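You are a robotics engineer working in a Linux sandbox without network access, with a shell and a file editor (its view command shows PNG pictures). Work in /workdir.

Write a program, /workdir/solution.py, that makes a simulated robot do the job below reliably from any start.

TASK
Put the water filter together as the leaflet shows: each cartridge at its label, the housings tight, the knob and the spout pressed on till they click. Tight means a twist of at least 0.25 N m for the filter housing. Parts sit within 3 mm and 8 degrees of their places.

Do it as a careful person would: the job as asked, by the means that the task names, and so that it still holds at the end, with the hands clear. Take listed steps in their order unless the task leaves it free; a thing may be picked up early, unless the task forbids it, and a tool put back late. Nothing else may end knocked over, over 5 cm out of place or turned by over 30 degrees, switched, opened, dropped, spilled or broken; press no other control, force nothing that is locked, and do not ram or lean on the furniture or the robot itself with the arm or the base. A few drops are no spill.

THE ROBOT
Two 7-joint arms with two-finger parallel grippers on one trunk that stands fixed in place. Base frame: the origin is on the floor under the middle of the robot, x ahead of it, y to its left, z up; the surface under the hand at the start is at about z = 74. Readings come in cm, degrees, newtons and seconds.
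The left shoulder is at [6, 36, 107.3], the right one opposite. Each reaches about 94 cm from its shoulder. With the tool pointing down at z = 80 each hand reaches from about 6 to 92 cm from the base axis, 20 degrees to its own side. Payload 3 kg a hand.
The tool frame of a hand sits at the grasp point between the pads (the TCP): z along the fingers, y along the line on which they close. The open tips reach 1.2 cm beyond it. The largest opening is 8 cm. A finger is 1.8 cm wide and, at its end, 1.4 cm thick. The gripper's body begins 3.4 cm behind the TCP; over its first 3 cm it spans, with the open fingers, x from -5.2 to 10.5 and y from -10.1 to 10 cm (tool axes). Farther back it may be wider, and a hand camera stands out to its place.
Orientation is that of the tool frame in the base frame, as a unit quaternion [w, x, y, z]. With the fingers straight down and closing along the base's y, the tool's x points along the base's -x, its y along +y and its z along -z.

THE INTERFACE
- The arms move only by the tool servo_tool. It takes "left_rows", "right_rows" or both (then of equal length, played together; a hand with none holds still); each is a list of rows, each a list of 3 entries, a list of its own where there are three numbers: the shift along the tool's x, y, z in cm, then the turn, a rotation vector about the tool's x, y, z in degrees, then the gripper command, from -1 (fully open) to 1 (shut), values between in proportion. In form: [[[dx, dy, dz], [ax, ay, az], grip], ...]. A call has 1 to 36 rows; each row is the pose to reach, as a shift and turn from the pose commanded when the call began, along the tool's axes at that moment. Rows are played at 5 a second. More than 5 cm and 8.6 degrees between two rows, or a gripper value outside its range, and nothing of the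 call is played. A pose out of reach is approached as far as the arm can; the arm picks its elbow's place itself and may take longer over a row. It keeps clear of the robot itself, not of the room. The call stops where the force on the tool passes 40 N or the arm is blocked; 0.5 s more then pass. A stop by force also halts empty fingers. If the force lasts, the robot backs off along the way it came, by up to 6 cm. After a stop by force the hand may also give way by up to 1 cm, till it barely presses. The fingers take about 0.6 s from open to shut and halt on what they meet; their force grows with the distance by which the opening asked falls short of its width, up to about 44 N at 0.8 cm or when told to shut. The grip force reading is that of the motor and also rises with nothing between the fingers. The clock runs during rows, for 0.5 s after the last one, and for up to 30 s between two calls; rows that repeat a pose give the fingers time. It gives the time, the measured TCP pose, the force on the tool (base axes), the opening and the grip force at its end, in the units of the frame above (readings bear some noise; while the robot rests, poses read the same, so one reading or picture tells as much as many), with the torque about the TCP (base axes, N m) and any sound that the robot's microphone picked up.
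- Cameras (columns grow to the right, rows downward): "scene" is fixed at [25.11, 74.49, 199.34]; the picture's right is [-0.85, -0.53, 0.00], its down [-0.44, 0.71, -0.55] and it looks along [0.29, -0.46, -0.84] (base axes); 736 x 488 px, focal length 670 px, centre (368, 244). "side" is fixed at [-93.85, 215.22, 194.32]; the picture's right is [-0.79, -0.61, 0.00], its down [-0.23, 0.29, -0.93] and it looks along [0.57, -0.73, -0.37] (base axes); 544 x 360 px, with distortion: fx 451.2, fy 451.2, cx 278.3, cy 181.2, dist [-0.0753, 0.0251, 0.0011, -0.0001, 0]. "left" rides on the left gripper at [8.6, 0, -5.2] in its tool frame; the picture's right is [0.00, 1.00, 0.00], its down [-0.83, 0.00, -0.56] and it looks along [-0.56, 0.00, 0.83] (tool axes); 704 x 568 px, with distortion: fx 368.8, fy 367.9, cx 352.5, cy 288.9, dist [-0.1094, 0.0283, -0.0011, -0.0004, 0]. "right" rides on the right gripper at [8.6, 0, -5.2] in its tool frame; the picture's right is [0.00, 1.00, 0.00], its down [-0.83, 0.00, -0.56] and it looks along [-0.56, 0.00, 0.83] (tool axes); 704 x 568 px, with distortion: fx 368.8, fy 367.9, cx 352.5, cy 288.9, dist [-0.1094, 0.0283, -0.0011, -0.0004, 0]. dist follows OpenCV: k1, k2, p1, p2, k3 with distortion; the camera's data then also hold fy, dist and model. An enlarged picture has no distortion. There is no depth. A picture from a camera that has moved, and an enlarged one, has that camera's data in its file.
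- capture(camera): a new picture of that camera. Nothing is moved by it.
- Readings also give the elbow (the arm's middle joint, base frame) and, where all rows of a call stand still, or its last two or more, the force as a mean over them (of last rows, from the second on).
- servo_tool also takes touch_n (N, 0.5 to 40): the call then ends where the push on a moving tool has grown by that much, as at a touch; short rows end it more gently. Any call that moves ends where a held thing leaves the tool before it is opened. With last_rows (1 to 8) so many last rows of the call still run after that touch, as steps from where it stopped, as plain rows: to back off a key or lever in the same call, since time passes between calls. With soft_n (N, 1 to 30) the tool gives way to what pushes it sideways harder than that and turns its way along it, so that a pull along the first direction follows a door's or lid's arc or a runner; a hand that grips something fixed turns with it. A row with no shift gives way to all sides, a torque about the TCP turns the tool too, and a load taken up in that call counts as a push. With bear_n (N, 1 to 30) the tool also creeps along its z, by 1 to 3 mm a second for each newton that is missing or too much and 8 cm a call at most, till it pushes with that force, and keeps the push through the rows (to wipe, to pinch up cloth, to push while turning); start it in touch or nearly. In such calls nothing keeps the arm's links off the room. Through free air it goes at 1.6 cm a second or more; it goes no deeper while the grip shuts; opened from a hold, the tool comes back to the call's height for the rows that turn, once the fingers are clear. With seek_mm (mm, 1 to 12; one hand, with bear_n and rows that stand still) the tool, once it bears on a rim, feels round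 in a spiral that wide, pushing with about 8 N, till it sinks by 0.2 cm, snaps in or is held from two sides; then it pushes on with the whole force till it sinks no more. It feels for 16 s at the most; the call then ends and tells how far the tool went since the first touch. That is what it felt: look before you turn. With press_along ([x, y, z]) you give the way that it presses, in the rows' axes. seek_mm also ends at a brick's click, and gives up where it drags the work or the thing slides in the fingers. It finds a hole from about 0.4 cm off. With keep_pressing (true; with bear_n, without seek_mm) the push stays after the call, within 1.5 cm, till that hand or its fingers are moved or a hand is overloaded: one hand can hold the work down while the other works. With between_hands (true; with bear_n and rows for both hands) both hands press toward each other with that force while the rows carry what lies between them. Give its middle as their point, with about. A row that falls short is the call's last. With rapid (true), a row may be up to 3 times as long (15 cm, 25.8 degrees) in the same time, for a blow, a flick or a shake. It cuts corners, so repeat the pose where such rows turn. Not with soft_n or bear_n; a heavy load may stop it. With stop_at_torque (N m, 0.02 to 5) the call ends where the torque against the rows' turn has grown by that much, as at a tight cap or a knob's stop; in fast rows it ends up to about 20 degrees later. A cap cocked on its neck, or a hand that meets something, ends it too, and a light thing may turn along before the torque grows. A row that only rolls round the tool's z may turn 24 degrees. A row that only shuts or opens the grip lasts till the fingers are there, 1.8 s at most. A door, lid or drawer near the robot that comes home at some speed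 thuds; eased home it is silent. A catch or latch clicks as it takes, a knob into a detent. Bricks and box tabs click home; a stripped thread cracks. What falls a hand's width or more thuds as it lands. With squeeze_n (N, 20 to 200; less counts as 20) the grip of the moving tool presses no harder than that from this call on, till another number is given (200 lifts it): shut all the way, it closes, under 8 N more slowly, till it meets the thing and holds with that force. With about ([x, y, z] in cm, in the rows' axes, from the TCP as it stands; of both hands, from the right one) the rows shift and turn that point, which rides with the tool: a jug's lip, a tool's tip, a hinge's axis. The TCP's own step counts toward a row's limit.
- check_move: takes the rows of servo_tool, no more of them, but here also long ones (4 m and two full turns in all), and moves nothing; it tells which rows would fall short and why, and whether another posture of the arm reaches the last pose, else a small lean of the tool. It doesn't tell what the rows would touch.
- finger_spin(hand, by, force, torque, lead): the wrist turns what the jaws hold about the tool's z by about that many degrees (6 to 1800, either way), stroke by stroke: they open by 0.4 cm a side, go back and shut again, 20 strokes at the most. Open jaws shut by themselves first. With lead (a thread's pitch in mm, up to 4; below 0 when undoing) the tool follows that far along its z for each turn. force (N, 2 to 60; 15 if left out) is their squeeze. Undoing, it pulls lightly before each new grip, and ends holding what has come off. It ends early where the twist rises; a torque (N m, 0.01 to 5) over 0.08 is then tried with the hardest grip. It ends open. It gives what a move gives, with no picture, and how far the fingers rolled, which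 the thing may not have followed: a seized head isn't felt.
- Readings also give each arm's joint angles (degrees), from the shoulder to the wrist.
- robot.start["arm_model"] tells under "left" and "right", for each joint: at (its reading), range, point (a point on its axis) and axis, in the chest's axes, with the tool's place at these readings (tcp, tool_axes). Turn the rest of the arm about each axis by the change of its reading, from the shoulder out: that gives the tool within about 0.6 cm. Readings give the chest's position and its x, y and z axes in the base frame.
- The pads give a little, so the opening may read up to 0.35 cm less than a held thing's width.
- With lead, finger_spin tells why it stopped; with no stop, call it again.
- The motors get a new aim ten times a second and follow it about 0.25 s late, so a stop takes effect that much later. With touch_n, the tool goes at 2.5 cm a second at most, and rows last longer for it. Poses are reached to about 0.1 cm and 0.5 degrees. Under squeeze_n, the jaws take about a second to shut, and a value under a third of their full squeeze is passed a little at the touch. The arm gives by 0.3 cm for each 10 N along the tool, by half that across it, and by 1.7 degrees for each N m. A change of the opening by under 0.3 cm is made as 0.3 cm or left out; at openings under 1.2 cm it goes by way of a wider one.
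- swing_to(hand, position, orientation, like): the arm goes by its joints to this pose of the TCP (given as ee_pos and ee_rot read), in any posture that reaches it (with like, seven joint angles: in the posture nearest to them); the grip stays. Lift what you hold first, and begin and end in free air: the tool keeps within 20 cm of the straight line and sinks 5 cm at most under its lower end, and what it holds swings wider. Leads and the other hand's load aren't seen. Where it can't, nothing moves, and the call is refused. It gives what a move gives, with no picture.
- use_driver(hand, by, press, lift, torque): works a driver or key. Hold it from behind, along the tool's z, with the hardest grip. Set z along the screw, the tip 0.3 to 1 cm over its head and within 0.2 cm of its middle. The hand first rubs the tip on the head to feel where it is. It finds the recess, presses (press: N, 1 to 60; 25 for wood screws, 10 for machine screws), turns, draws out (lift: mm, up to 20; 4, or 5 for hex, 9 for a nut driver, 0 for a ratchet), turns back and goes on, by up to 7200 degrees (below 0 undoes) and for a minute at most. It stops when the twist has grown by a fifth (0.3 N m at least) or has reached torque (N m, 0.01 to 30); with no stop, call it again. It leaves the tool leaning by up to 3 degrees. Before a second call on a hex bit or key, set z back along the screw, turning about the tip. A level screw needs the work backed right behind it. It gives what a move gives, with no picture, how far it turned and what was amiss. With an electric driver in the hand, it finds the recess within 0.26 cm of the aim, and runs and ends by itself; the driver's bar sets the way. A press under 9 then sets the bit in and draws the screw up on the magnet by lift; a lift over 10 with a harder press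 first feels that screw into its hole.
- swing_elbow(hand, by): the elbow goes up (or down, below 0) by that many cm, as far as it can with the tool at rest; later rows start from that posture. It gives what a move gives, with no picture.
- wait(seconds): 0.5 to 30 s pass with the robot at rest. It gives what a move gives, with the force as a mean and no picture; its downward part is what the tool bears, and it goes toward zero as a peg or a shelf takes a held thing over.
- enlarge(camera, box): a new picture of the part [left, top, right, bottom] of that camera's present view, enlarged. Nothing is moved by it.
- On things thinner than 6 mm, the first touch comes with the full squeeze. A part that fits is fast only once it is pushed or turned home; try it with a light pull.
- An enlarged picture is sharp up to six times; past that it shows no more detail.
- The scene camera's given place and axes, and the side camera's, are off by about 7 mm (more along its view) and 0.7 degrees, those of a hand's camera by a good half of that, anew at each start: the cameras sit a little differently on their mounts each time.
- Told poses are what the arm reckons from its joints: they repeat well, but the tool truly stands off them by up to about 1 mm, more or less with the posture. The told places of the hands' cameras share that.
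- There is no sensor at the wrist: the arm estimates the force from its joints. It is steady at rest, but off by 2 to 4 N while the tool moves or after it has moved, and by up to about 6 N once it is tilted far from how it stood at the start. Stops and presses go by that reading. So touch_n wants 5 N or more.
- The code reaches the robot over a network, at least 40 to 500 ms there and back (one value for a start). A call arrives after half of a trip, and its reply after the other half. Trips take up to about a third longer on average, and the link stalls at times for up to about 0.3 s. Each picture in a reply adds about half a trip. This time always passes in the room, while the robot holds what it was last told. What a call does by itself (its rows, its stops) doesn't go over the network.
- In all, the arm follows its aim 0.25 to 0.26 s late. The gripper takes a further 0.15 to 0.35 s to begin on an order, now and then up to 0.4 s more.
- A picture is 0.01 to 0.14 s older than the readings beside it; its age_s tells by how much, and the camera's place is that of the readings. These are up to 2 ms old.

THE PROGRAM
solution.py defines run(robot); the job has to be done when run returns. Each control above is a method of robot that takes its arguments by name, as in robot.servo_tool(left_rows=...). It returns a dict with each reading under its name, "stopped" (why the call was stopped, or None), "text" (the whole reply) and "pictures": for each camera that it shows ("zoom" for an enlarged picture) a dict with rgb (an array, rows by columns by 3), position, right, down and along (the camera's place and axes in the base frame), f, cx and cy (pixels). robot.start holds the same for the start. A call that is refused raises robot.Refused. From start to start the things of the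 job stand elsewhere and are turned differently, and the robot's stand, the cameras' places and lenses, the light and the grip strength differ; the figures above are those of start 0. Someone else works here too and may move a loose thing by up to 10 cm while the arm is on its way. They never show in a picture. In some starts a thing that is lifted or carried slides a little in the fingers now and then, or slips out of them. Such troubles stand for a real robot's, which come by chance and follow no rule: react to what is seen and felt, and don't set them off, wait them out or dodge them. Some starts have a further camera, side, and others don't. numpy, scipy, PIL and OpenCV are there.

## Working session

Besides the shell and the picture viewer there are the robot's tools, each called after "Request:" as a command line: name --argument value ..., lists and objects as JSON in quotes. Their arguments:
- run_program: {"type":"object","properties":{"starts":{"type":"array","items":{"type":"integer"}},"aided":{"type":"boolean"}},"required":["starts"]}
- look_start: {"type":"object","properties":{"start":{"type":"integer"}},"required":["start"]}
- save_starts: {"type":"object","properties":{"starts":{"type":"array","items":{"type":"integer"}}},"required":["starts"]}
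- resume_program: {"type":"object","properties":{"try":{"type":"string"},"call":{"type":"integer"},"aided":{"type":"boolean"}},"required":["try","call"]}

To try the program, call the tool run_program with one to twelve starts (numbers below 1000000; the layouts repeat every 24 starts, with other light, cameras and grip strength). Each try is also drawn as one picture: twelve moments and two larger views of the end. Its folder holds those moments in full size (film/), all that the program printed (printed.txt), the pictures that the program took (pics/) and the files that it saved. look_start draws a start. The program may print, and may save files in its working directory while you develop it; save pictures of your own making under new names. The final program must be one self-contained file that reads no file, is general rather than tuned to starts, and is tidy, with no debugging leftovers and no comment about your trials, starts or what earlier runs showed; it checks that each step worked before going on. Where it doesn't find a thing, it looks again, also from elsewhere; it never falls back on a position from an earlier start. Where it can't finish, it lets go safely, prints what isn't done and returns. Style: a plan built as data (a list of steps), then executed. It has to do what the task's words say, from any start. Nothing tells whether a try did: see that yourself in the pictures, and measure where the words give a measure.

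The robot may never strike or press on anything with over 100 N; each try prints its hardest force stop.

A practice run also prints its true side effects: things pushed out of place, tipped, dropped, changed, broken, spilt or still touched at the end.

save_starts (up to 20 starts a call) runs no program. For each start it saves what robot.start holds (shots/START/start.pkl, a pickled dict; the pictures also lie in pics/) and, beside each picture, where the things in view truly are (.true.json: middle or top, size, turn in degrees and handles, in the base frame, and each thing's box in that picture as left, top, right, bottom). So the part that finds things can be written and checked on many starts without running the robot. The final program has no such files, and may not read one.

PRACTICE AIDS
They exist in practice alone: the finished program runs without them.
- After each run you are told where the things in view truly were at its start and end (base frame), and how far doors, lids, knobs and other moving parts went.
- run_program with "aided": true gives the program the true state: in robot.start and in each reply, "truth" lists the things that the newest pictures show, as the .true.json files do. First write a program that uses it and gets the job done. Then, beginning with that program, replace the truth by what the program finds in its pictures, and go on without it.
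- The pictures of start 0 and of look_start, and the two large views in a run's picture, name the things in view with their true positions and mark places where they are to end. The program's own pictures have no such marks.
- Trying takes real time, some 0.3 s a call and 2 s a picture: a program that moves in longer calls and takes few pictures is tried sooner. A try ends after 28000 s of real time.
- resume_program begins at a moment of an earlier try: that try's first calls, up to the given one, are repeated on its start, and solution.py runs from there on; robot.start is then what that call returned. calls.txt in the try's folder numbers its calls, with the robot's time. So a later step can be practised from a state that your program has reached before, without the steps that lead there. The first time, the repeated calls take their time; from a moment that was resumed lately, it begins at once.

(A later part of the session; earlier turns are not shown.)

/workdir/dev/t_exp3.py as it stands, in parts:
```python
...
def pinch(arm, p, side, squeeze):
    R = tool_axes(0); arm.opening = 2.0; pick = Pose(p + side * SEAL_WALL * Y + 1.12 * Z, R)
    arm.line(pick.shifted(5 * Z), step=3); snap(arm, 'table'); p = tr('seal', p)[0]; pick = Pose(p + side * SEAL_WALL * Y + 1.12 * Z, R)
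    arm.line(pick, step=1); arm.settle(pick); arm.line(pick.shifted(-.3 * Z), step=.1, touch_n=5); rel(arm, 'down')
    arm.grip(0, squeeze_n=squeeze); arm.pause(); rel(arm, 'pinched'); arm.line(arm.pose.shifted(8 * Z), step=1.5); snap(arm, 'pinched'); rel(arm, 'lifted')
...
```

```bash
cd /workdir; for s in 24 26 32 34 35; do echo == $s; grep -E '####' runs/027_start$s/log.txt | cut -c18-230; done
```

```text
== 24
cart 3.41/1(3.77,23) 3.40/1(3.77,23) 3.39/1(3.77,23) 3.45/0(3.77,23) 3.38/1(3.77,23) 3.43/1(3.77,24) 3.44/1(3.77,23)
cart 7.80/0(2.17,0) 10.76/0(0.00,0)
light 5.720 0.10/1(5.76,13) 0.14/1(5.75,4) 0.17/1(5.75,6) 0.18/1(5.75,8) 0.24/1(5.75,6) 0.14/1(5.75,0) 0.23/1(5.75,8)
light 5.705 0.19/0(5.75,16) 0.22/0(5.69,15) 0.28/0(5.69,13) 0.24/0(5.69,9) 0.28/0(5.69,8) 0.23/0(5.69,13) 0.25/0(5.69,9)
light 5.720 0.20/0(5.75,6) 0.37/2(5.75,3) 0.35/2(5.75,3) 0.30/2(5.75,4) 0.34/2(5.75,4) 0.31/2(5.75,5) 0.36/1(5.75,1)
light 5.690 0.24/1(5.69,10) 0.52/1(5.67,6) 0.55/1(5.67,7) 0.52/1(5.67,12) 0.49/1(5.67,4) 0.48/1(5.67,3) 0.54/1(5.67,8)
wall sq 20 press 0.00 z 75.26 F 0.4 0.88/2(0.55,17) 0.90/2(0.55,18) 0.90/2(0.55,18) 0.80/2(0.56,17) 0.84/3(0.56,17) 0.83/3(0.56,18) 0.81/2(0.56,18)
wall sq 44 press 0.00 z 75.27 F 0.9 0.86/2(0.55,29) 0.89/2(0.55,29) 0.89/2(0.55,29) 0.96/2(0.55,29) 1.17/0(0.53,29) 1.20/0(0.53,29) 1.19/0(0.53,29)
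wall sq 20 press 0.06 z 75.20 F 1.3 0.90/1(0.56,18) 0.91/1(0.56,17) 0.86/1(0.56,17) 0.87/1(0.56,18) 0.87/1(0.56,17) 0.88/1(0.56,17) 0.92/1(0.56,18)
wall sq 44 press 0.06 z 75.20 F 0.9 0.70/3(0.55,29) 0.78/3(0.55,29) 0.74/3(0.55,29) 0.70/3(0.55,29) 0.72/3(0.55,29) 0.73/3(0.55,29) 0.77/3(0.55,29)
wall sq 20 press 0.12 z 75.20 F 1.8 0.80/3(0.55,18) 0.74/2(0.55,18) 0.81/2(0.56,18) 0.74/3(0.56,18) 0.71/3(0.56,17) 0.75/3(0.56,18) 0.77/3(0.56,17)
wall sq 44 press 0.12 z 75.21 F 3.2 1.01/0(1.17,0) 4.00/0(0.00,22)
wall sq 20 press 0.00 z 75.25 F 1.4 0.75/3(0.55,18) 0.85/3(0.56,18) 0.76/3(0.56,18) 0.81/3(0.56,18) 0.84/3(0.56,18) 0.84/3(0.56,18) 0.84/3(0.56,18)
wall sq 44 press 0.00 z 75.30 F 0.2 0.80/3(0.55,29) 0.85/3(0.55,29) 0.83/3(0.55,29) 0.86/3(0.55,29) 0.81/3(0.53,29) 0.83/3(0.55,28) 0.83/3(0.53,29)
wall sq 20 press 0.06 z 75.20 F 0.5 0.90/1(0.56,18) 0.90/1(0.56,17) 0.93/1(0.56,18) 0.91/1(0.56,17) 0.89/1(0.56,18) 0.86/1(0.56,17) 0.90/1(0.56,17)
wall sq 44 press 0.06 z 75.19 F 1.3 0.79/2(0.55,29) 0.71/2(0.55,29) 0.70/2(0.55,29) 0.73/2(0.55,29) 0.78/2(0.53,29) 0.79/2(0.53,29) 0.71/2(0.53,29)
wall sq 20 press 0.12 z 75.19 F 3.2 0.99/0(0.81,0) 1.08/1(0.55,17) 1.10/1(0.55,18) 1.04/1(0.56,18) 1.12/1(0.56,18) 1.14/1(0.56,17) 1.07/1(0.56,16)
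wall sq 44 press 0.12 z 75.23 F 3.6 1.03/0(0.55,29) 1.02/0(0.55,29) 0.98/0(0.55,29) 1.00/0(0.55,29) 1.04/0(0.53,29) 1.06/1(0.53,29) 1.00/0(0.53,29)
cart 3.49/0(3.74,23) 3.47/0(3.74,23) 3.51/0(3.74,23) 3.47/0(3.74,23) 3.48/0(3.74,23) 3.40/0(3.74,24) 3.39/0(3.74,23)
cart 3.47/1(3.74,22) 3.53/1(3.74,23) 3.49/1(3.74,23) 3.47/1(3.74,22) 3.51/0(3.74,23) 3.48/1(3.74,23) 3.44/1(3.74,23)
cart 9.48/0(1.48,0) 12.41/0(0.00,2)
== 26
cart 3.51/0(3.74,23) 12.53/0(0.00,17)
light 5.720 0.17/0(5.77,22) 0.33/0(5.74,12) 0.27/0(5.74,7) 0.28/0(5.74,11) 0.40/0(5.71,6) 0.57/0(5.77,16) 0.63/0(5.77,17)
light 5.720 0.10/0(5.77,19) 0.38/1(5.71,7) 0.40/1(5.71,2) 0.38/2(5.71,1) 0.44/1(5.71,6) 0.42/1(5.71,1) 0.87/1(5.74,10)
light 5.720 -0.00/3(5.77,26) 0.53/3(5.71,4) 0.93/3(5.71,10) 1.56/8(5.67,2) 8.19/0(5.67,0)
wall sq 20 press 0.00 z 75.26 F -1.2 0.97/0(0.56,24) 0.94/0(0.53,24) 0.89/0(0.53,24) 0.91/0(0.53,24) 0.83/1(0.53,24) 0.86/0(0.53,24) 0.76/1(0.53,24)
wall sq 44 press 0.00 z 75.26 F 0.5 0.96/1(0.53,24) 1.00/1(0.53,24) 0.99/1(0.53,24) 0.98/1(0.53,24) 0.97/1(0.53,24) 1.02/1(0.53,24) 0.90/1(0.56,24)
wall sq 20 press 0.06 z 75.25 F 3.6 1.07/0(0.56,23) 1.06/0(0.56,23) 1.07/0(0.56,23) 1.06/0(0.56,23) 1.06/0(0.56,23) 1.08/0(0.56,23) 1.01/0(0.56,23)
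wall sq 44 press 0.06 z 75.27 F -1.1 0.98/1(0.53,24) 1.00/1(0.53,24) 1.00/1(0.53,24) 0.97/1(0.53,24) 0.94/1(0.53,24) 0.93/1(0.53,24) 1.00/1(0.56,24)
wall sq 20 press 0.12 z 75.23 F 0.5 1.03/0(0.56,21) 0.98/0(0.56,21) 1.00/0(0.56,21) 0.98/0(0.56,21) 1.02/0(0.56,21) 1.02/0(0.56,21) 0.97/0(0.56,22)
wall sq 44 press 0.12 z 75.23 F 2.5 0.93/2(0.53,24) 0.88/2(0.56,24) 0.90/2(0.53,24) 0.89/3(0.56,24) 0.93/2(0.53,24) 0.94/2(0.56,24) 0.85/2(0.56,24)
wall sq 20 press 0.00 z 75.28 F -0.7 0.99/0(0.56,24) 1.01/0(0.53,24) 1.02/0(0.53,24) 0.97/0(0.53,24) 1.04/0(0.53,24) 0.97/0(0.53,24) 1.03/0(0.53,25)
wall sq 44 press 0.00 z 75.27 F -0.4 0.97/1(0.53,24) 0.96/1(0.53,24) 1.02/1(0.53,24) 1.01/1(0.53,24) 1.00/1(0.53,24) 0.92/1(0.56,24) 0.95/1(0.56,24)
wall sq 20 press 0.06 z 75.25 F 2.1 0.95/1(0.56,24) 0.96/1(0.56,24) 0.95/1(0.53,24) 0.90/1(0.53,24) 0.97/1(0.53,24) 0.92/1(0.53,24) 0.92/1(0.53,24)
wall sq 44 press 0.06 z 75.26 F 0.0 0.96/1(0.56,24) 0.94/1(0.56,24) 0.93/1(0.53,24) 0.92/1(0.53,24) 0.95/1(0.56,24) 0.94/1(0.56,24) 0.92/1(0.53,24)
wall sq 20 press 0.12 z 75.23 F 3.4 1.04/0(0.56,24) 1.09/0(0.56,24) 1.02/0(0.53,24) 1.04/0(0.53,24) 0.79/0(0.53,24) 0.88/0(0.56,24) 0.81/0(0.56,24)
wall sq 44 press 0.12 z 75.24 F 3.2 0.95/2(0.56,24) 0.91/2(0.53,24) 0.97/2(0.53,24) 0.89/1(0.53,24) 0.94/2(0.53,24) 0.93/2(0.53,24) 0.94/1(0.53,24)
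cart 3.43/0(3.71,24) 3.38/0(3.71,24) 3.41/0(3.71,24) 3.49/0(3.71,24) 3.42/1(3.71,23) 3.44/1(3.71,24) 3.43/0(3.71,24)
cart 3.39/0(3.71,24) 3.46/0(3.71,24) 3.37/0(3.71,24) 3.43/0(3.71,25) 3.41/0(3.71,24) 3.40/0(3.71,23) 3.41/0(3.71,24)
cart 3.42/0(3.71,24) 3.41/0(3.71,24) 3.45/0(3.71,24) 3.46/0(3.71,25) 3.43/0(3.71,24) 3.41/0(3.71,24) 3.49/0(3.71,24)
== 32
cart 3.53/1(3.72,21) 3.55/1(3.72,21) 3.58/1(3.72,21) 3.50/0(3.72,22) 3.52/1(3.72,22) 3.54/1(3.72,21) 3.56/1(3.72,21)
cart 3.43/0(3.70,21) 3.37/0(3.70,21) 3.43/0(3.70,21) 3.42/0(3.70,20) 3.45/0(3.70,21) 3.39/0(3.70,22) 3.39/0(3.70,21)
cart 3.40/0(3.70,21) 3.45/0(3.70,21) 3.40/0(3.70,21) 3.41/1(3.70,21) 3.41/0(3.70,21) 3.43/0(3.70,22) 3.44/0(3.70,21)
light 5.720 0.08/2(5.78,22) 0.25/1(5.74,5) 0.33/1(5.74,7) 0.31/2(5.74,7) 0.34/1(5.74,12) 0.37/1(5.74,4) 0.38/1(5.74,6)
light 5.735 0.09/1(5.79,20) 0.22/1(5.76,4) 0.25/1(5.76,9) 0.29/1(5.76,8) 0.27/1(5.76,6) 0.37/1(5.76,4) 0.39/1(5.76,8)
light 5.750 0.20/0(5.79,5) 0.16/0(5.79,1) 0.16/0(5.79,3) 0.15/0(5.79,0) 0.19/0(5.79,5) 0.18/0(5.79,4) 0.16/0(5.79,4)
light 5.750 0.22/0(5.81,6) 0.24/1(5.79,1) 0.28/1(5.79,3) 0.29/1(5.79,3) 0.29/1(5.79,1) 0.31/1(5.79,1) 0.29/1(5.79,5)
wall sq 20 press 0.00 z 75.33 F 2.4 0.94/2(0.55,18) 0.94/2(0.55,18) 0.99/2(0.55,18) 0.96/2(0.55,18) 0.99/2(0.55,18) 1.00/2(0.55,18) 0.91/2(0.55,18)
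wall sq 44 press 0.00 z 75.28 F 0.7 0.98/1(0.53,35) 0.92/1(0.53,35) 0.89/1(0.53,35) 0.93/1(0.53,35) 0.90/1(0.53,36) 0.90/1(0.53,35) 0.96/1(0.53,35)
wall sq 20 press 0.06 z 75.28 F 5.8 1.08/0(1.33,0) 4.07/0(0.08,0)
wall sq 44 press 0.06 z 75.26 F 5.8 0.86/2(0.53,35) 0.86/2(0.53,35) 0.87/2(0.53,35) 0.86/2(0.53,35) 0.86/2(0.53,35) 0.86/2(0.53,35) 0.85/2(0.53,35)
wall sq 20 press 0.12 z 75.27 F 2.2 0.97/1(0.55,20) 0.91/1(0.55,21) 0.97/1(0.55,21) 0.90/1(0.55,20) 0.91/1(0.55,21) 0.91/1(0.55,21) 0.97/1(0.55,20)
wall sq 44 press 0.12 z 75.30 F 6.0 1.10/0(0.53,35) 1.14/0(0.53,35) 1.13/0(0.53,35) 1.09/0(0.53,34) 1.07/0(0.53,35) 1.11/0(0.53,35) 1.13/0(0.53,36)
wall sq 20 press 0.00 z 75.26 F 4.0 0.96/1(0.55,20) 0.91/1(0.55,21) 0.96/2(0.55,20) 0.97/1(0.55,20) 0.99/1(0.55,21) 0.99/1(0.55,20) 0.98/1(0.55,21)
wall sq 44 press 0.00 z 75.28 F 4.0 0.87/2(0.53,35) 0.88/2(0.53,35) 0.85/2(0.53,35) 0.92/2(0.53,35) 0.91/2(0.53,35) 0.82/2(0.53,36) 0.91/2(0.53,35)
wall sq 20 press 0.06 z 75.27 F 5.0 0.97/1(0.55,20) 0.96/1(0.55,21) 0.90/1(0.55,21) 0.95/1(0.55,20) 0.96/1(0.55,20) 0.93/1(0.55,21) 0.99/2(0.55,20)
wall sq 44 press 0.06 z 75.26 F 2.8 0.76/3(0.53,35) 0.81/3(0.53,35) 0.74/3(0.53,36) 0.71/3(0.53,35) 0.79/2(0.53,35) 0.73/3(0.53,35) 0.74/2(0.53,35)
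wall sq 20 press 0.12 z 75.27 F 4.1 1.07/0(0.55,21) 1.10/0(0.55,21) 1.11/0(0.55,20) 1.09/0(0.55,21) 1.10/0(0.55,20) 1.08/0(0.55,20) 1.03/0(0.55,20)
wall sq 44 press 0.12 z 75.26 F 4.2 0.96/2(0.53,36) 0.99/2(0.53,35) 0.93/2(0.53,35) 0.97/2(0.53,35) 0.95/2(0.53,35) 0.95/1(0.53,35) 0.96/2(0.53,35)
cart 3.58/1(3.70,21) 3.54/1(3.70,21) 3.57/1(3.70,21) 3.57/1(3.70,21) 3.53/1(3.70,21) 3.55/1(3.70,21) 3.56/1(3.70,21)
cart 3.48/0(3.72,21) 3.42/0(3.72,21) 3.45/0(3.72,21) 3.50/0(3.72,21) 3.42/0(3.70,21) 3.50/0(3.70,21) 3.52/0(3.70,21)
cart 3.43/0(3.70,21) 3.43/0(3.70,21) 3.42/0(3.70,21) 3.44/0(3.70,21) 3.48/0(3.70,21) 3.46/0(3.70,21) 3.47/0(3.70,21)
== 34
cart 3.47/0(3.71,24) 3.39/0(3.71,24) 3.41/0(3.71,24) 3.39/0(3.71,24) 3.37/0(3.71,24) 3.45/0(3.71,24) 3.40/0(3.71,24)
cart 3.41/0(3.71,24) 3.44/0(3.71,24) 3.46/0(3.71,24) 3.42/0(3.71,24) 3.47/0(3.71,24) 3.44/0(3.71,24) 3.42/0(3.71,24)
cart 3.38/0(3.71,25) 3.45/0(3.71,24) 3.42/1(3.71,24) 3.42/0(3.71,24) 3.38/1(3.71,24) 3.45/0(3.71,24) 3.43/1(3.71,24)
light 5.720 0.12/2(5.76,19) 0.20/2(5.75,3) 0.22/2(5.75,2) 0.25/2(5.75,0) 0.20/2(5.75,6) 0.26/2(5.75,5) 0.32/1(5.75,2)
light 5.735 0.29/0(5.76,15) 0.58/0(5.73,8) 0.78/0(5.70,1) 1.17/1(5.71,5) 1.09/1(5.71,1) 1.20/1(5.71,7) 1.17/1(5.71,1)
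light 5.720 0.20/0(5.76,18) 0.44/0(5.71,10) 0.49/0(5.73,8) 0.43/0(5.73,7) 0.49/0(5.73,8) 0.48/0(5.73,5) 0.48/0(5.73,13)
light 5.735 0.19/0(5.76,19) 0.48/0(5.73,5) 0.53/0(5.75,9) 0.89/1(5.71,3) 0.83/2(5.71,6) 0.90/2(5.71,9) 0.85/1(5.71,5)
wall sq 20 press 0.00 z 75.27 F 0.1 0.88/2(0.56,24) 0.86/1(0.56,24) 0.87/1(0.56,24) 0.87/2(0.56,24) 0.92/2(0.56,24) 0.86/1(0.56,24) 0.87/1(0.56,24)
wall sq 44 press 0.00 z 75.28 F 0.9 1.08/0(0.56,24) 1.01/0(0.56,24) 1.03/0(0.56,24) 1.09/0(0.56,24) 1.02/0(0.56,24) 1.06/0(0.56,24) 1.04/0(0.56,24)
wall sq 20 press 0.06 z 75.23 F 1.3 0.94/0(0.56,23) 0.97/0(0.56,23) 0.93/0(0.54,24) 0.90/0(0.54,24) 0.90/0(0.54,23) 0.94/1(0.54,23) 0.94/0(0.54,23)
wall sq 44 press 0.06 z 75.22 F 0.8 0.84/2(0.54,24) 0.93/2(0.54,24) 0.88/2(0.54,24) 0.90/2(0.54,24) 0.89/2(0.54,24) 0.90/2(0.54,24) 0.89/2(0.54,24)
wall sq 20 press 0.12 z 75.23 F 2.5 1.04/0(0.54,24) 1.07/0(0.54,24) 1.03/0(0.54,24) 1.05/0(0.54,23) 0.99/0(0.54,24) 0.96/0(0.54,24) 1.01/0(0.54,23)
wall sq 44 press 0.12 z 75.22 F 4.0 1.02/0(1.28,0) 0.99/1(0.54,24) 0.97/1(0.54,24) 0.96/1(0.54,24) 1.01/1(0.54,24) 1.03/1(0.54,24) 0.94/1(0.54,24)
wall sq 20 press 0.00 z 75.23 F 0.5 0.84/2(0.54,24) 0.87/2(0.54,24) 0.89/2(0.54,24) 0.92/2(0.54,24) 0.91/2(0.54,24) 0.87/2(0.54,24) 0.90/2(0.54,24)
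wall sq 44 press 0.00 z 75.25 F 1.4 0.94/1(0.54,25) 0.88/1(0.54,24) 0.94/1(0.54,23) 0.94/1(0.54,24) 0.92/1(0.54,24) 0.94/2(0.54,24) 0.94/1(0.54,24)
wall sq 20 press 0.06 z 75.23 F -0.4 1.03/0(0.54,22) 1.03/0(0.54,23) 0.97/0(0.54,22) 1.06/0(0.54,23) 1.04/0(0.54,23) 1.05/0(0.54,23) 1.05/0(0.54,22)
wall sq 44 press 0.06 z 75.22 F 1.6 1.02/0(1.53,0) 4.05/0(0.00,17)
wall sq 20 press 0.12 z 75.23 F -0.8 0.85/1(0.54,24) 0.94/1(0.54,24) 0.89/1(0.54,24) 0.92/1(0.54,24) 0.92/1(0.54,24) 0.93/1(0.54,24) 0.92/1(0.54,24)
wall sq 44 press 0.12 z 75.22 F 4.1 1.03/0(0.54,24) 1.06/0(0.54,24) 1.07/0(0.54,24) 0.99/0(0.54,24) 1.04/0(0.54,24) 1.03/0(0.54,24) 1.05/0(0.54,24)
cart 3.49/0(3.71,24) 3.43/0(3.71,24) 3.53/0(3.71,24) 3.45/0(3.71,24) 3.48/0(3.71,24) 3.48/0(3.71,24) 12.42/0(0.00,18)
== 35
cart 3.43/0(3.74,24) 3.45/0(3.74,25) 3.45/0(3.74,24) 3.44/0(3.74,24) 3.44/0(3.74,24) 3.45/0(3.74,25) 3.45/0(3.74,24)
cart 3.51/0(3.74,24) 3.47/0(3.74,24) 3.49/0(3.74,24) 3.42/1(3.74,24) 3.43/0(3.74,24) 3.43/0(3.74,25) 3.41/0(3.74,24)
cart 3.47/1(3.74,25) 3.49/1(3.74,24) 3.47/1(3.74,25) 3.48/1(3.74,24) 3.50/1(3.74,24) 3.50/1(3.74,25) 3.48/1(3.74,25)
light 5.735 0.19/1(5.77,23) 0.80/0(5.74,11) 1.20/0(5.71,4) 8.28/0(5.71,0)
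wall sq 20 press 0.00 z 75.29 F 0.0 0.89/2(0.56,19) 0.97/2(0.56,19) 0.91/2(0.56,19) 0.91/2(0.56,19) 0.90/1(0.56,18) 0.90/2(0.56,19) 0.91/2(0.56,19)
wall sq 44 press 0.00 z 75.26 F 0.3 0.95/2(0.53,31) 0.93/2(0.53,30) 0.96/2(0.53,31) 0.94/2(0.53,31) 0.95/2(0.53,31) 0.96/2(0.53,31) 0.94/1(0.53,31)
wall sq 20 press 0.06 z 75.26 F 0.8 1.05/0(0.56,19) 1.03/0(0.56,19) 1.04/0(0.56,19) 1.02/0(0.56,19) 1.05/0(0.56,19) 1.08/0(0.56,19) 1.04/0(0.56,18)
wall sq 44 press 0.06 z 75.30 F 0.1 0.99/0(0.53,31) 1.00/0(0.53,31) 0.98/0(0.53,31) 1.00/0(0.53,31) 1.07/0(0.53,31) 1.07/0(0.53,31) 1.05/0(0.53,31)
wall sq 20 press 0.12 z 75.25 F 3.3 1.05/0(0.56,19) 1.08/0(0.56,19) 1.10/0(0.56,19) 1.02/0(0.56,18) 1.11/0(0.56,18) 1.07/0(0.56,19) 1.09/0(0.56,19)
wall sq 44 press 0.12 z 75.26 F 2.7 1.06/0(1.15,0) 4.07/0(0.00,24)
wall sq 20 press 0.00 z 75.32 F 1.9 1.00/1(0.56,20) 0.97/1(0.56,21) 1.00/1(0.56,21) 1.00/1(0.56,21) 1.03/1(0.56,21) 1.01/1(0.56,21) 1.01/1(0.56,20)
wall sq 44 press 0.00 z 75.26 F 1.5 0.96/2(0.53,31) 0.95/2(0.53,31) 0.96/2(0.53,32) 0.91/2(0.53,32) 0.91/2(0.53,31) 0.88/1(0.53,31) 0.91/2(0.53,31)
wall sq 20 press 0.06 z 75.28 F 0.2 0.99/1(0.56,19) 0.95/1(0.56,19) 1.00/1(0.56,18) 0.95/1(0.56,19) 0.95/1(0.56,19) 0.95/1(0.56,18) 1.03/1(0.56,19)
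wall sq 44 press 0.06 z 75.26 F 2.4 0.96/1(0.53,31) 0.91/1(0.53,30) 1.01/1(0.53,31) 0.98/1(0.53,31) 0.95/1(0.53,31) 0.94/1(0.53,30) 0.94/1(0.53,31)
wall sq 20 press 0.12 z 75.25 F 2.3 1.05/0(0.70,0) 4.07/0(0.00,0)
wall sq 44 press 0.12 z 75.26 F 3.4 0.96/1(0.53,31) 0.96/2(0.53,31) 0.96/1(0.53,31) 1.01/2(0.53,31) 0.98/2(0.53,31) 0.99/2(0.53,31) 1.05/1(0.53,31)
cart 3.48/0(3.74,25) 3.49/0(3.74,25) 3.48/0(3.74,24) 3.47/0(3.74,24) 3.41/0(3.74,25) 3.48/0(3.74,24) 3.49/0(3.74,25)
cart 3.43/0(3.74,24) 3.44/0(3.74,24) 3.42/0(3.74,24) 3.41/0(3.74,24) 3.43/0(3.74,24) 3.42/0(3.74,24) 3.39/0(3.74,24)
cart 3.47/0(3.74,24) 3.40/0(3.74,24) 3.43/0(3.74,25) 3.46/0(3.74,24) 3.43/0(3.74,25) 3.42/0(3.74,24) 3.45/0(3.74,24)
```

```bash
cd /workdir; for s in 24 26 34; do echo == $s; grep -v '####' runs/027_start$s/log.txt | grep -B3 -A1 -E "left the tool" | grep -E "w (0\.0|3\.7|2\.|1\.4)|left the" | grep -v "w 5\.\|w 0.5" | cut -c1-200 | head -14; done; grep -c . runs/027_start24/calls.txt; sed -n 1,30p runs/027_start24/calls.txt | cut -c1-260; cat runs/027_start24/printed.txt | head
```

```text
== 24
   25 c18        servo l {'touch_n': 6} [74.85 26.54 83.39] F [-1.0, -0.1, 4.6] w 3.77 gf 23.1 
   29 c21        servo l {'squeeze_n': 25} [74.84 26.49 83.13] F [-0.1, 0.6, 0.2] w 3.77 gf 23.9 
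   30 c22        wait l {'seconds': 0.5} [74.84 26.49 83.13] F [-0.1, 0.6, 0.2] w 3.77 gf 23.3 
   32 c23        servo l {} [74.9  26.61 87.7 ] F [0.7, 1.2, -1.1] w 2.17 gf 0.0 stopped in row 6 (left hand): the held thing left the tool; the commanded pose is now the 
  375 c283       servo l {'touch_n': 6} [74.88 26.68 83.43] F [1.1, 1.2, 0.6] w 3.74 gf 23.1 stopped in row 9 (left hand): the force on the tool changed by as much as was asked; the c
  379 c286       servo l {'squeeze_n': 25} [74.85 26.72 83.44] F [0.6, 1.3, 0.5] w 3.74 gf 22.6 
  380 c287       wait l {'seconds': 0.5} [74.85 26.72 83.44] F [0.6, 1.4, 0.5] w 3.74 gf 23.5 
  382 c288       servo l {} [74.87 26.69 89.38] F [0.7, 0.4, 0.5] w 1.48 gf 0.0 stopped in row 7 (left hand): the held thing left the tool; the commanded pose is now the 
== 26
   10 c8         servo l {'squeeze_n': 25} [67.8  35.71 82.21] F [0.4, -1.2, 0.4] w 3.74 gf 24.2 
   11 c9         wait l {'seconds': 0.5} [67.8  35.71 82.21] F [0.4, -1.2, 0.3] w 3.74 gf 24.0 
   14 c11        servo l {} [67.76 35.74 91.24] F [-0.7, -0.3, 0.0] w 1.99 gf 0.1 stopped in row 3 (left hand): the held thing left the tool; the commanded pose is now the 
== 34
   49 c35        wait l {'seconds': 0.5} [77.65 14.52 82.15] F [-1.5, -0.3, 1.5] w 3.71 gf 23.6 
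   63 c44        servo l {'touch_n': 6} [77.67 14.46 82.16] F [-1.3, -0.1, 6.1] w 3.71 gf 24.3 
  381 c294       servo l {'squeeze_n': 25} [77.62 14.53 82.24] F [-1.1, -0.2, 1.5] w 3.71 gf 24.1 
  382 c295       wait l {'seconds': 0.5} [77.62 14.53 82.24] F [-1.0, -0.3, 1.1] w 3.71 gf 24.5 
  392 c302       servo l {} [77.58 14.51 91.28] F [-1.4, 0.6, -0.4] w 2.7 gf 0.0 stopped in row 4 (left hand): the held thing left the tool; the commanded pose is now the  heard: thud
290
1 0.1 s capture
2 2.3 s servo_tool
3 2.3 s enlarge
4 3.5 s servo_tool
5 4.9 s servo_tool
6 5.0 s enlarge
7 7.5 s servo_tool
8 9.3 s servo_tool
9 10.3 s wait
10 12.5 s servo_tool
11 13.7 s servo_tool
12 14.6 s servo_tool
13 15.9 s servo_tool
14 17.1 s servo_tool
15 18.7 s servo_tool
16 20.0 s servo_tool
17 21.8 s servo_tool
18 25.1 s servo_tool
19 26.7 s servo_tool
20 27.6 s servo_tool
21 29.2 s servo_tool
22 30.2 s wait
23 31.8 s servo_tool
24 32.9 s servo_tool
25 34.3 s servo_tool
26 35.8 s servo_tool
27 37.4 s servo_tool
28 37.4 s enlarge
29 38.6 s servo_tool
30 40.0 s servo_tool
```

```bash
cd /workdir; tail -qn1 runs/027_start*/log.txt runs/021_start*/log.txt runs/025_start*/log.txt
sed -n 1,30p src/30_vision.py; sed -n 105,292p src/30_vision.py
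```

```text
  384 c290  END real 499 cpu 2
  363 c277  END real 457 cpu 2
  463 c325  END real 654 cpu 2
  394 c304  END real 490 cpu 2
  392 c273  END real 503 cpu 2
  854 c583  END real 1280 cpu 201
 1776 c1081 END real 2645 cpu 139
 1946 c1155 END real 2691 cpu 197
 1618 c867  END real 2311 cpu 165
  746 c531  END real 1005 cpu 181
  767 c513  END real 1005 cpu 184
  367 c256  END real 487 cpu 62
 1363 c807  END real 1654 cpu 261
  807 c498  END real 1034 cpu 131
 1496 c896  END real 1827 cpu 180

# -------------------------------------------------------------------------------------- vision

TO_TONES = np.float32([[1, 0, 0], [-1, -1, 1], [0, 1, 0]])
FIXED = 1e-3
MOUNT_SPREAD = (0.3, 0.3, 0.6, 0.3, 0.3, 0.3)


BLUE, GREEN, YELLOW, RED, BLACK, WHITE, GLASS, PALE, WOOD, PINE, TINTED, NOT_PINE = range(12)


def ramp(value, zero, one):
    return np.clip((value - zero) / (one - zero), 0, 1)


def colour_shares(tones):
    """How far tones are each of the colours above, from 0 to 1."""
    red, blue, light = np.moveaxis(tones, -1, 0)
    wood = ramp(red - blue, 0.25, 0.55)
    is_blue = ramp(blue - red, 0.05, 0.35) * ramp(blue, -0.05, 0.1)
    green = ramp(-red, 0.12, 0.3) * ramp(-blue, 0.05, 0.2)
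    yellow = ramp(-blue - 1.5 * red, 0.15, 0.4) * ramp(-blue, 0.45, 0.65)
    pale = (1 - wood) * (1 - is_blue) * (1 - green)
    white = pale * ramp(red - blue, 0.35, 0.2) * ramp(light, -1.1, -0.6)
    glass = ramp(red - blue, 0.55, 0.35) * (1 - green) * ramp(-light, 0.2, 0.5)
    pine = wood * ramp(-red - blue, 0.01, 0.08) * ramp(red / (0.01 + abs(blue)), 0.9, 0.75) * (1 - yellow)
    is_red = ramp(red + blue, 0.17, 0.35) * ramp(red, 0.3, 0.5)
    return is_blue, green, yellow, is_red, pale * ramp(-light, 1.0, 1.4), white, glass, pale, wood, pine, 1 - white, 1 - pine


    def edges(self, points, tangents, reach):
        """The nearest strong edge across each outline point, averaged along its tangent's length.

        Gives its offset in cm, the direction of that offset, and its strength (0 for none).
        """
        sight = points - self.pose.p
        across = unit(np.cross(sight, tangents))
        pixels = self.project(points)
        scale = self.project(points + 0.01 * across) - pixels
        run = self.project(points + tangents) - pixels
        normal = unit(np.stack([-run[:, 1], run[:, 0]], 1))
        scale = (scale * normal).sum(1) / 0.01
        span = max(reach * np.abs(scale).mean(), 1.5)
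        blur = max(span / 5, 0.7, self.focal / 900)
        steps = np.arange(-24, 25) * (span + 2 * blur) / 24
        line = pixels[:, None] + normal[:, None] * steps[:, None]
        colours = self.colours(line + np.linspace(-1, 1, 5)[:, None, None, None] * run[:, None]).mean(0)
        tones = colours / colours.mean(1, keepdims=True) @ TO_TONES * (1, 1, 0.45)
        pitch = steps[1] - steps[0]
        slope = length(gaussian_filter1d(tones, blur / pitch, axis=1, order=1, mode="nearest")) * blur / pitch * 2.5
        peaks = (slope[:, 1:-1] > slope[:, :-2]) & (slope[:, 1:-1] >= slope[:, 2:]) & (np.abs(steps[1:-1]) <= span)
        best = (slope[:, 1:-1] * peaks * np.exp(-0.5 * (steps[1:-1] / span) ** 2)).argmax(1) + 1
        before, top, after = (slope[np.arange(len(best)), best + k] for k in (-1, 0, 1))
        offset = steps[best] + pitch * np.clip(0.5 * (before - after) / np.minimum(before - 2 * top + after, -1e-9), -1, 1)
        return offset / scale, across, top * peaks.any(1)


def unhidden(points, eye, solids):
    """Which points have a free line of sight to the eye."""
    ray = points[:, None] + unit(eye - points)[:, None] * np.geomspace(0.3, 16, 16)[:, None]
    free = np.ones(len(points), bool)
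    for solid in solids:
        if len(points) and solid.distance(ray[0, 8]) < 22:
            free &= solid.distance(ray).min(1) > 0
    return free


def fit_outline(pose, outline, views, spread, reaches, solids=(), hub=None, calibrate=False):
    """Moves a pose till the outline lies on the pictures' edges.

    outline(eye) gives points and tangents in the pose's axes; spread tells how far the pose may
    be off along and about them, or those of hub. With calibrate, the camera's mount is corrected
    as well. Gives the pose and the share of the outline in sight that lies on edges.
    """
    hub = hub or pose
    inner = hub.inverse().times(pose)
    spread = np.concatenate([spread, MOUNT_SPREAD if calibrate else []])
    change, share = np.zeros(len(spread)), 0.0
    if calibrate:
        change[6:] = views[0].arm.mount
    for reach in reaches:
        now, rows, offsets, weights, noises = hub.nudged(change).times(inner), [], [], [], []
        for view in views:
            points, tangents = outline(now.local(view.pose.p))
            points, tangents = now.place(points), tangents @ now.R.T
            keep = view.shows(view.project(points)) & unhidden(points, view.pose.p, solids)
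            if keep.sum() < 4:
                continue
            points = points[keep]
            offset, across, strength = view.edges(points, tangents[keep], reach)
            row = [across @ hub.R, np.radians(np.cross(points - hub.nudged(change).p, across)) @ hub.R]
            if calibrate:
                row += [-across @ view.pose.R, -np.radians(np.cross(points - view.pose.p, across)) @ view.pose.R]
            rows.append(np.hstack(row))
            offsets.append(offset)
            weights.append(ramp(strength, 0.03, 0.15))
            noises.append(np.hypot(max(reach / 4, 0.03), 0.4 * length(points - view.pose.p) / view.focal))
        if not rows:
            return now, 0.0
        rows, offsets, weights, noises = (np.concatenate(each) for each in (rows, offsets, weights, noises))
        step = np.zeros(len(spread))
        for _ in range(6):
            misfit = (offsets - rows @ step) / noises
            trust = weights / (1 + misfit ** 2) ** 1.5 / noises ** 2 / 3
            step = np.linalg.solve(rows.T @ (rows * trust[:, None]) + np.diag(spread ** -2.0),
                                   rows.T @ (trust * offsets) - change / spread ** 2)
        change += step
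        share = (weights * (np.abs(misfit) < 2)).sum() / (len(weights) + 8)
        if calibrate:
            views[0].arm.mount = change[6:].copy()
            for view in views:
                view.update()
    return hub.nudged(change).times(inner), share


def centre_camera(arm, views):
    """Shifts the camera's mount sideways till the two pads show where they are."""
    points, tangents = join([segment((0.9, y, -0.3), (0.9, y, 0.8), 6) for y in np.array([-1, 1]) * (arm.width / 2 + 0.95)])
    for reach in (0.35, 0.2):
        shifts = []
        for view in views:
            offset, across, _ = view.edges(view.tool.place(points), tangents @ view.tool.R.T, reach)
            shifts.append((offset / (across @ view.pose.R[:, 0])).reshape(2, -1))
        arm.mount[0] -= np.median(np.hstack(shifts), 1).mean()
        for view in views:
            view.update()


def join(pieces):
    return tuple(np.concatenate(each) for each in zip(*pieces))


def segment(start, end, count):
    start, end = np.array(start, float), np.array(end, float)
    return start + np.outer((np.arange(count) + 0.5) / count, end - start), np.tile((end - start) / count, (count, 1))


def spokes(count):
    angles = np.arange(count) * 2 * np.pi / count
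    return np.stack([np.cos(angles), np.sin(angles), 0 * angles], 1)


def rim(eye, centre, radius, half=0, count=32):
    """A level circle: all of it, its half that faces the eye (1) or the other half (-1)."""
    out = spokes(count)
    points = centre + radius * out
    keep = half * (out * unit(eye - points)).sum(1) >= 0
    return points[keep], 0.08 * radius * np.cross(Z, out)[keep]


def flanks(eye, centre, radius, low, high, count):
    """The two straight edges of an upright cylinder's outline."""
    toward = (eye - centre) * (1, 1, 0)
    if length(toward) < radius + 1.5:
        return np.zeros((0, 3)), np.zeros((0, 3))
    apart = np.degrees(np.arccos(radius / length(toward)))
    feet = [centre + radius * heading(bearing(toward) + side * apart) for side in (-1, 1)]
    return join([segment(foot + low * Z, foot + high * Z, count) for foot in feet])


class Skin(NamedTuple):
    """Points on and round a thing, with the way each faces, the colour it shows and its weight."""
    points: np.ndarray
    normals: np.ndarray
    colours: np.ndarray
    weights: np.ndarray


def patch(points, normals, colour, weight):
    points = np.array(points, float).reshape(-1, 3)
    return points, np.broadcast_to(normals, points.shape), np.full(len(points), colour), np.full(len(points), weight / len(points))


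def band(radius, heights, colour, weight):
    return patch([radius * spokes(12) + z * Z for z in heights], np.tile(spokes(12), (len(heights), 1)), colour, weight)


def face(z, radii, colour, weight):
    return patch([radius * spokes(12) + z * Z for radius in radii], np.sign(z) * Z, colour, weight)


def skin_of(*patches):
    return Skin(*join(patches))


def likeness(poses, skin, views):
    """For a stack of poses: the share of the skin that shows its colours, and in how many views it is seen."""
    axes = poses.R.transpose(0, 2, 1)
    points, normals = poses.p[:, None] + skin.points @ axes, skin.normals @ axes
    total, looks = np.zeros((2, len(points)))
    for view in views:
        facing = np.maximum((normals @ unit(view.pose.p - poses.p)[..., None])[..., 0], 0) * skin.weights
        facing /= facing.sum(1, keepdims=True) + 1e-9
        shares, seen = view.shades(points, skin.colours)
        total += (facing * seen * shares).sum(1)
        looks += (facing * seen).sum(1)
    return total / (looks + 0.15), looks


def climb(pose, rate, spread, rounds=9):
    """The pose near this one that rate(poses) puts highest, by ever narrower sampling; and its rating."""
    draws = np.random.default_rng(0).normal(size=(rounds, 60, 6)) * spread
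    for narrowing, changes in zip(np.geomspace(1, 0.15, rounds), draws):
        changes = narrowing * changes
        ratings = rate(Pose(pose.place(changes[:, :3]), pose.R @ turn(changes[:, 3:])))
        pose = pose.nudged(changes[np.argsort(ratings)[-7:]].mean(0))
    return pose, rate(stack([pose]))[0]


def spot(skin, views, places, yaws):
    """The level pose, near one of these places and yaws, at which a skin matches best; and its likeness."""
    def rate(poses):
        return likeness(poses, skin, views)[0]

    ratings = np.array([rate(Pose(places, turn(yaw * Z)[None])) for yaw in yaws])
    spread = (1, 1, 0, 0, 0, 3 if len(yaws) > 1 else 0)
    return max((climb(level(*places[ratings[k].argmax()], yaws[k]), rate, spread) for k in np.argsort(ratings.max(1))[-3:]),
               key=lambda found: found[1])
```

```bash
cd /workdir; cat runs/027_start*/log.txt | grep "left the tool" | grep -oE "w [0-9.]+ gf [0-9.]+" | sort | uniq -c | sort -k3 | awk '{printf "%s %s/%s; ", $1,$3,$5}'; echo; cat runs/027_start*/log.txt | grep "squeeze_n': 200" | grep -oE "w [0-9.]+ gf [0-9.]+" | awk '{printf "%s/%s ", $2,$4}'; echo; cat exp/t10.py; cat exp/live.py
```

```text
1 1.48/0.0; 1 1.99/0.1; 1 2.17/0.0; 1 2.7/0.0; 1 5.42/16.7; 1 5.68/22.4; 1 5.68/22.7; 1 5.7/22.5; 1 5.7/32.6; 1 5.71/0.3; 1 5.71/0.5; 1 5.71/0.6; 1 5.71/29.4; 1 5.74/0.6; 
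5.76/1.3 5.77/0.0 5.75/1.6 5.75/0.6 5.75/0.2 5.75/0.3 5.69/1.0 5.69/0.9 5.77/2.2 5.77/1.9 5.77/2.6 5.77/2.7 5.78/2.2 5.72/9.0 5.79/2.0 5.7/32.6 5.78/3.0 5.79/0.5 5.79/3.3 5.7/33.0 5.81/0.6 5.76/1.7 5.76/1.9 5.42/16.7 5.68/22.4 5.8/0.2 5.76/1.5 5.68/22.7 5.78/0.0 5.76/1.8 5.7/22.5 5.76/1.9 5.7/22.7 5.78/0.0 5.76/2.1 5.71/29.4 5.77/2.3 5.77/2.3 
from t7 import *
import time
class FR: pass
def show(m,how):
    f=lambda p:'tw %4d lean %2d'%(m.arm.chain.twist(p),angle_between(p.R[:,2],-Z))
    part=m.put.times(m.pick.inverse()).times(m.part.pose)
    return '%s %s %s %s cost %.1f pick[%s] put[%s] at %s tilt %d'%(how.__name__[-7:],m.arm.name,m.part.shape.name[:7],m.part.pose.p.round(),m.cost,f(m.pick),f(m.put),part.p.round(),angle_between(part.R[:,2],Z))
def simulate(sc,arms,out=print):
    steps=[st._replace(kind=st.kind or CARTRIDGES[np.argmin(length(np.array(NECKS)-st.seat))]) for st in PLAN]; ok=True
    for group in (steps[:3],steps[3:6],steps[6:9],steps[9:10],steps[10:11],steps[11:]):
        group=list(group); n=0
        while group:
            t=time.time(); n+=1; M=[]
            for how in (moves_to_seat,moves_to_table,rolling_moves):
                for st in group:
                    seat=sc.base.times(level(*st.seat+st.rest*Z))
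                    M=sorted([m for a in arms for p in sc.loose if p.shape is st.kind for m in how(sc,a,p,seat)],key=lambda m:m.cost)
                    if M: break
                if M: break
            if not M or n>16:
                out('  NONE',[st.name for st in group],[p.pose.p.round() for p in sc.loose if p.shape in [st.kind for st in group]]); ok=False
                for st in group: sc.loose.remove([p for p in sc.loose if p.shape is st.kind][0]); sc.fitted.append(Thing(st.kind,level(*st.seat)))
                break
            m=M[0]; out('  %.1fs'%(time.time()-t),show(m,how)); part=m.part
            if how is moves_to_seat: sc.loose.remove(part); sc.fitted.append(Thing(st.kind,level(*st.seat))); group=[g for g in group if g is not st]
            elif how is moves_to_table: part.pose=at_rest(part.shape,m.put.times(m.pick.inverse()).times(part.pose))
            else: part.pose=part.pose.shifted((m.put.p-m.pick.p)/2)
    return ok
def load_scene(s):
    r=FR(); r.start=pickle.load(open(f'/workdir/shots/{s-24}/start.pkl','rb')); arms=[Arm(r,'left'),Arm(r,'right')]
    W=world(s); sc=Scene(); sc.fixtures={w.shape:w.pose for w in sorted(W[:5],key=lambda w:w.shape is not ROOM)}; sc.loose=W[5:]; return sc,arms
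if __name__=='__main__':
  for s in map(int,sys.argv[1:]):
    sc,arms=load_scene(s); print(s,sc.base.p); simulate(sc,arms)
import sys,glob,pickle; sys.path.insert(0,'/workdir')
from lib import *
from data import sheet
np.set_printoptions(precision=2,suppress=True,linewidth=190)
K={k.name:k for k in [HOUSING,KNOB,COLLAR,SEAL,BASE,ROOM,LEAFLET,SEAL_BOARD,SPOUT_BOARD,SPOUT]+CARTRIDGES}
NAMES={'housing':'filter housing','knob':'flow knob','collar':'spout collar','seal':'housing seal','spout':'swivel spout'}
class A: pass
class Run:
    def __init__(s,name):
        s.d=glob.glob('/workdir/runs/'+name)[0]; M=pickle.load(open(s.d+'/meta.pkl','rb'))
        F=sorted(glob.glob(s.d+'/pics/*_zoom.png'),key=lambda f:int(f.split('/')[-1].split('_')[0]))[-len(M):]
        for m,f in zip(M,F): m['file']=f
        s.M={m['call']:m for m in M}; s.mount={m['hand']:m['mount'] for m in M}
    def view(s,c):
        m=s.M[c]; a=A(); a.name=m['hand']; a.mount=s.mount[a.name].copy(); a.white=m['white']; a.pose=Pose(*m['pose']); a.width=m['width']
        a.held=m['held'] and Thing(K[m['held'][0]],Pose(*m['held'][1]))
        p,R=m['told']; rgb=np.ascontiguousarray(cv2.imread(m['file'])[:,:,::-1])
        v=View(dict(right=R[:,0],down=R[:,1],along=R[:,2],position=p,f=m['f'],cx=m['middle'][0]+.5,cy=m['middle'][1]+.5,rgb=rgb),a); v.raw=rgb; v.meta=m; v.number=c; return v
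    def scene(s,c):
        m=s.M[c]; sc=Scene(); sc.fixtures={K[n]:Pose(*p) for n,p in m['fixtures'].items()}
        sc.loose=[Thing(K[n],Pose(*p)) for n,p in m['loose']]; sc.fitted=[Thing(K[n],Pose(*p)) for n,p in m['fitted']]; return sc
def crop(v,items,R,n=600,c=None):
    c=items[0][1].p if c is None else c; q=v.project(c); r=R*v.focal/length(c-v.pose.p); k=r/(n/2); T=np.array([[k,0,q[0]-r],[0,k,q[1]-r]])
    im=cv2.warpAffine(v.raw,T,(n,n),flags=cv2.WARP_INVERSE_MAP|cv2.INTER_CUBIC); im=np.clip(im*(200/np.percentile(im,98)),0,255).astype('u1')
    for kind,pose in items:
        for p in (v.project(pose.place(kind.outline(pose.local(v.pose.p))[0]))-q+r)/k:
            if abs(p).max()<5000: cv2.circle(im,(int(p[0]*16),int(p[1]*16)),22,(255,0,255),-1,cv2.LINE_AA,4)
    cv2.putText(im,str(v.number),(5,22),0,.7,(255,255,0),2)
    return im
```

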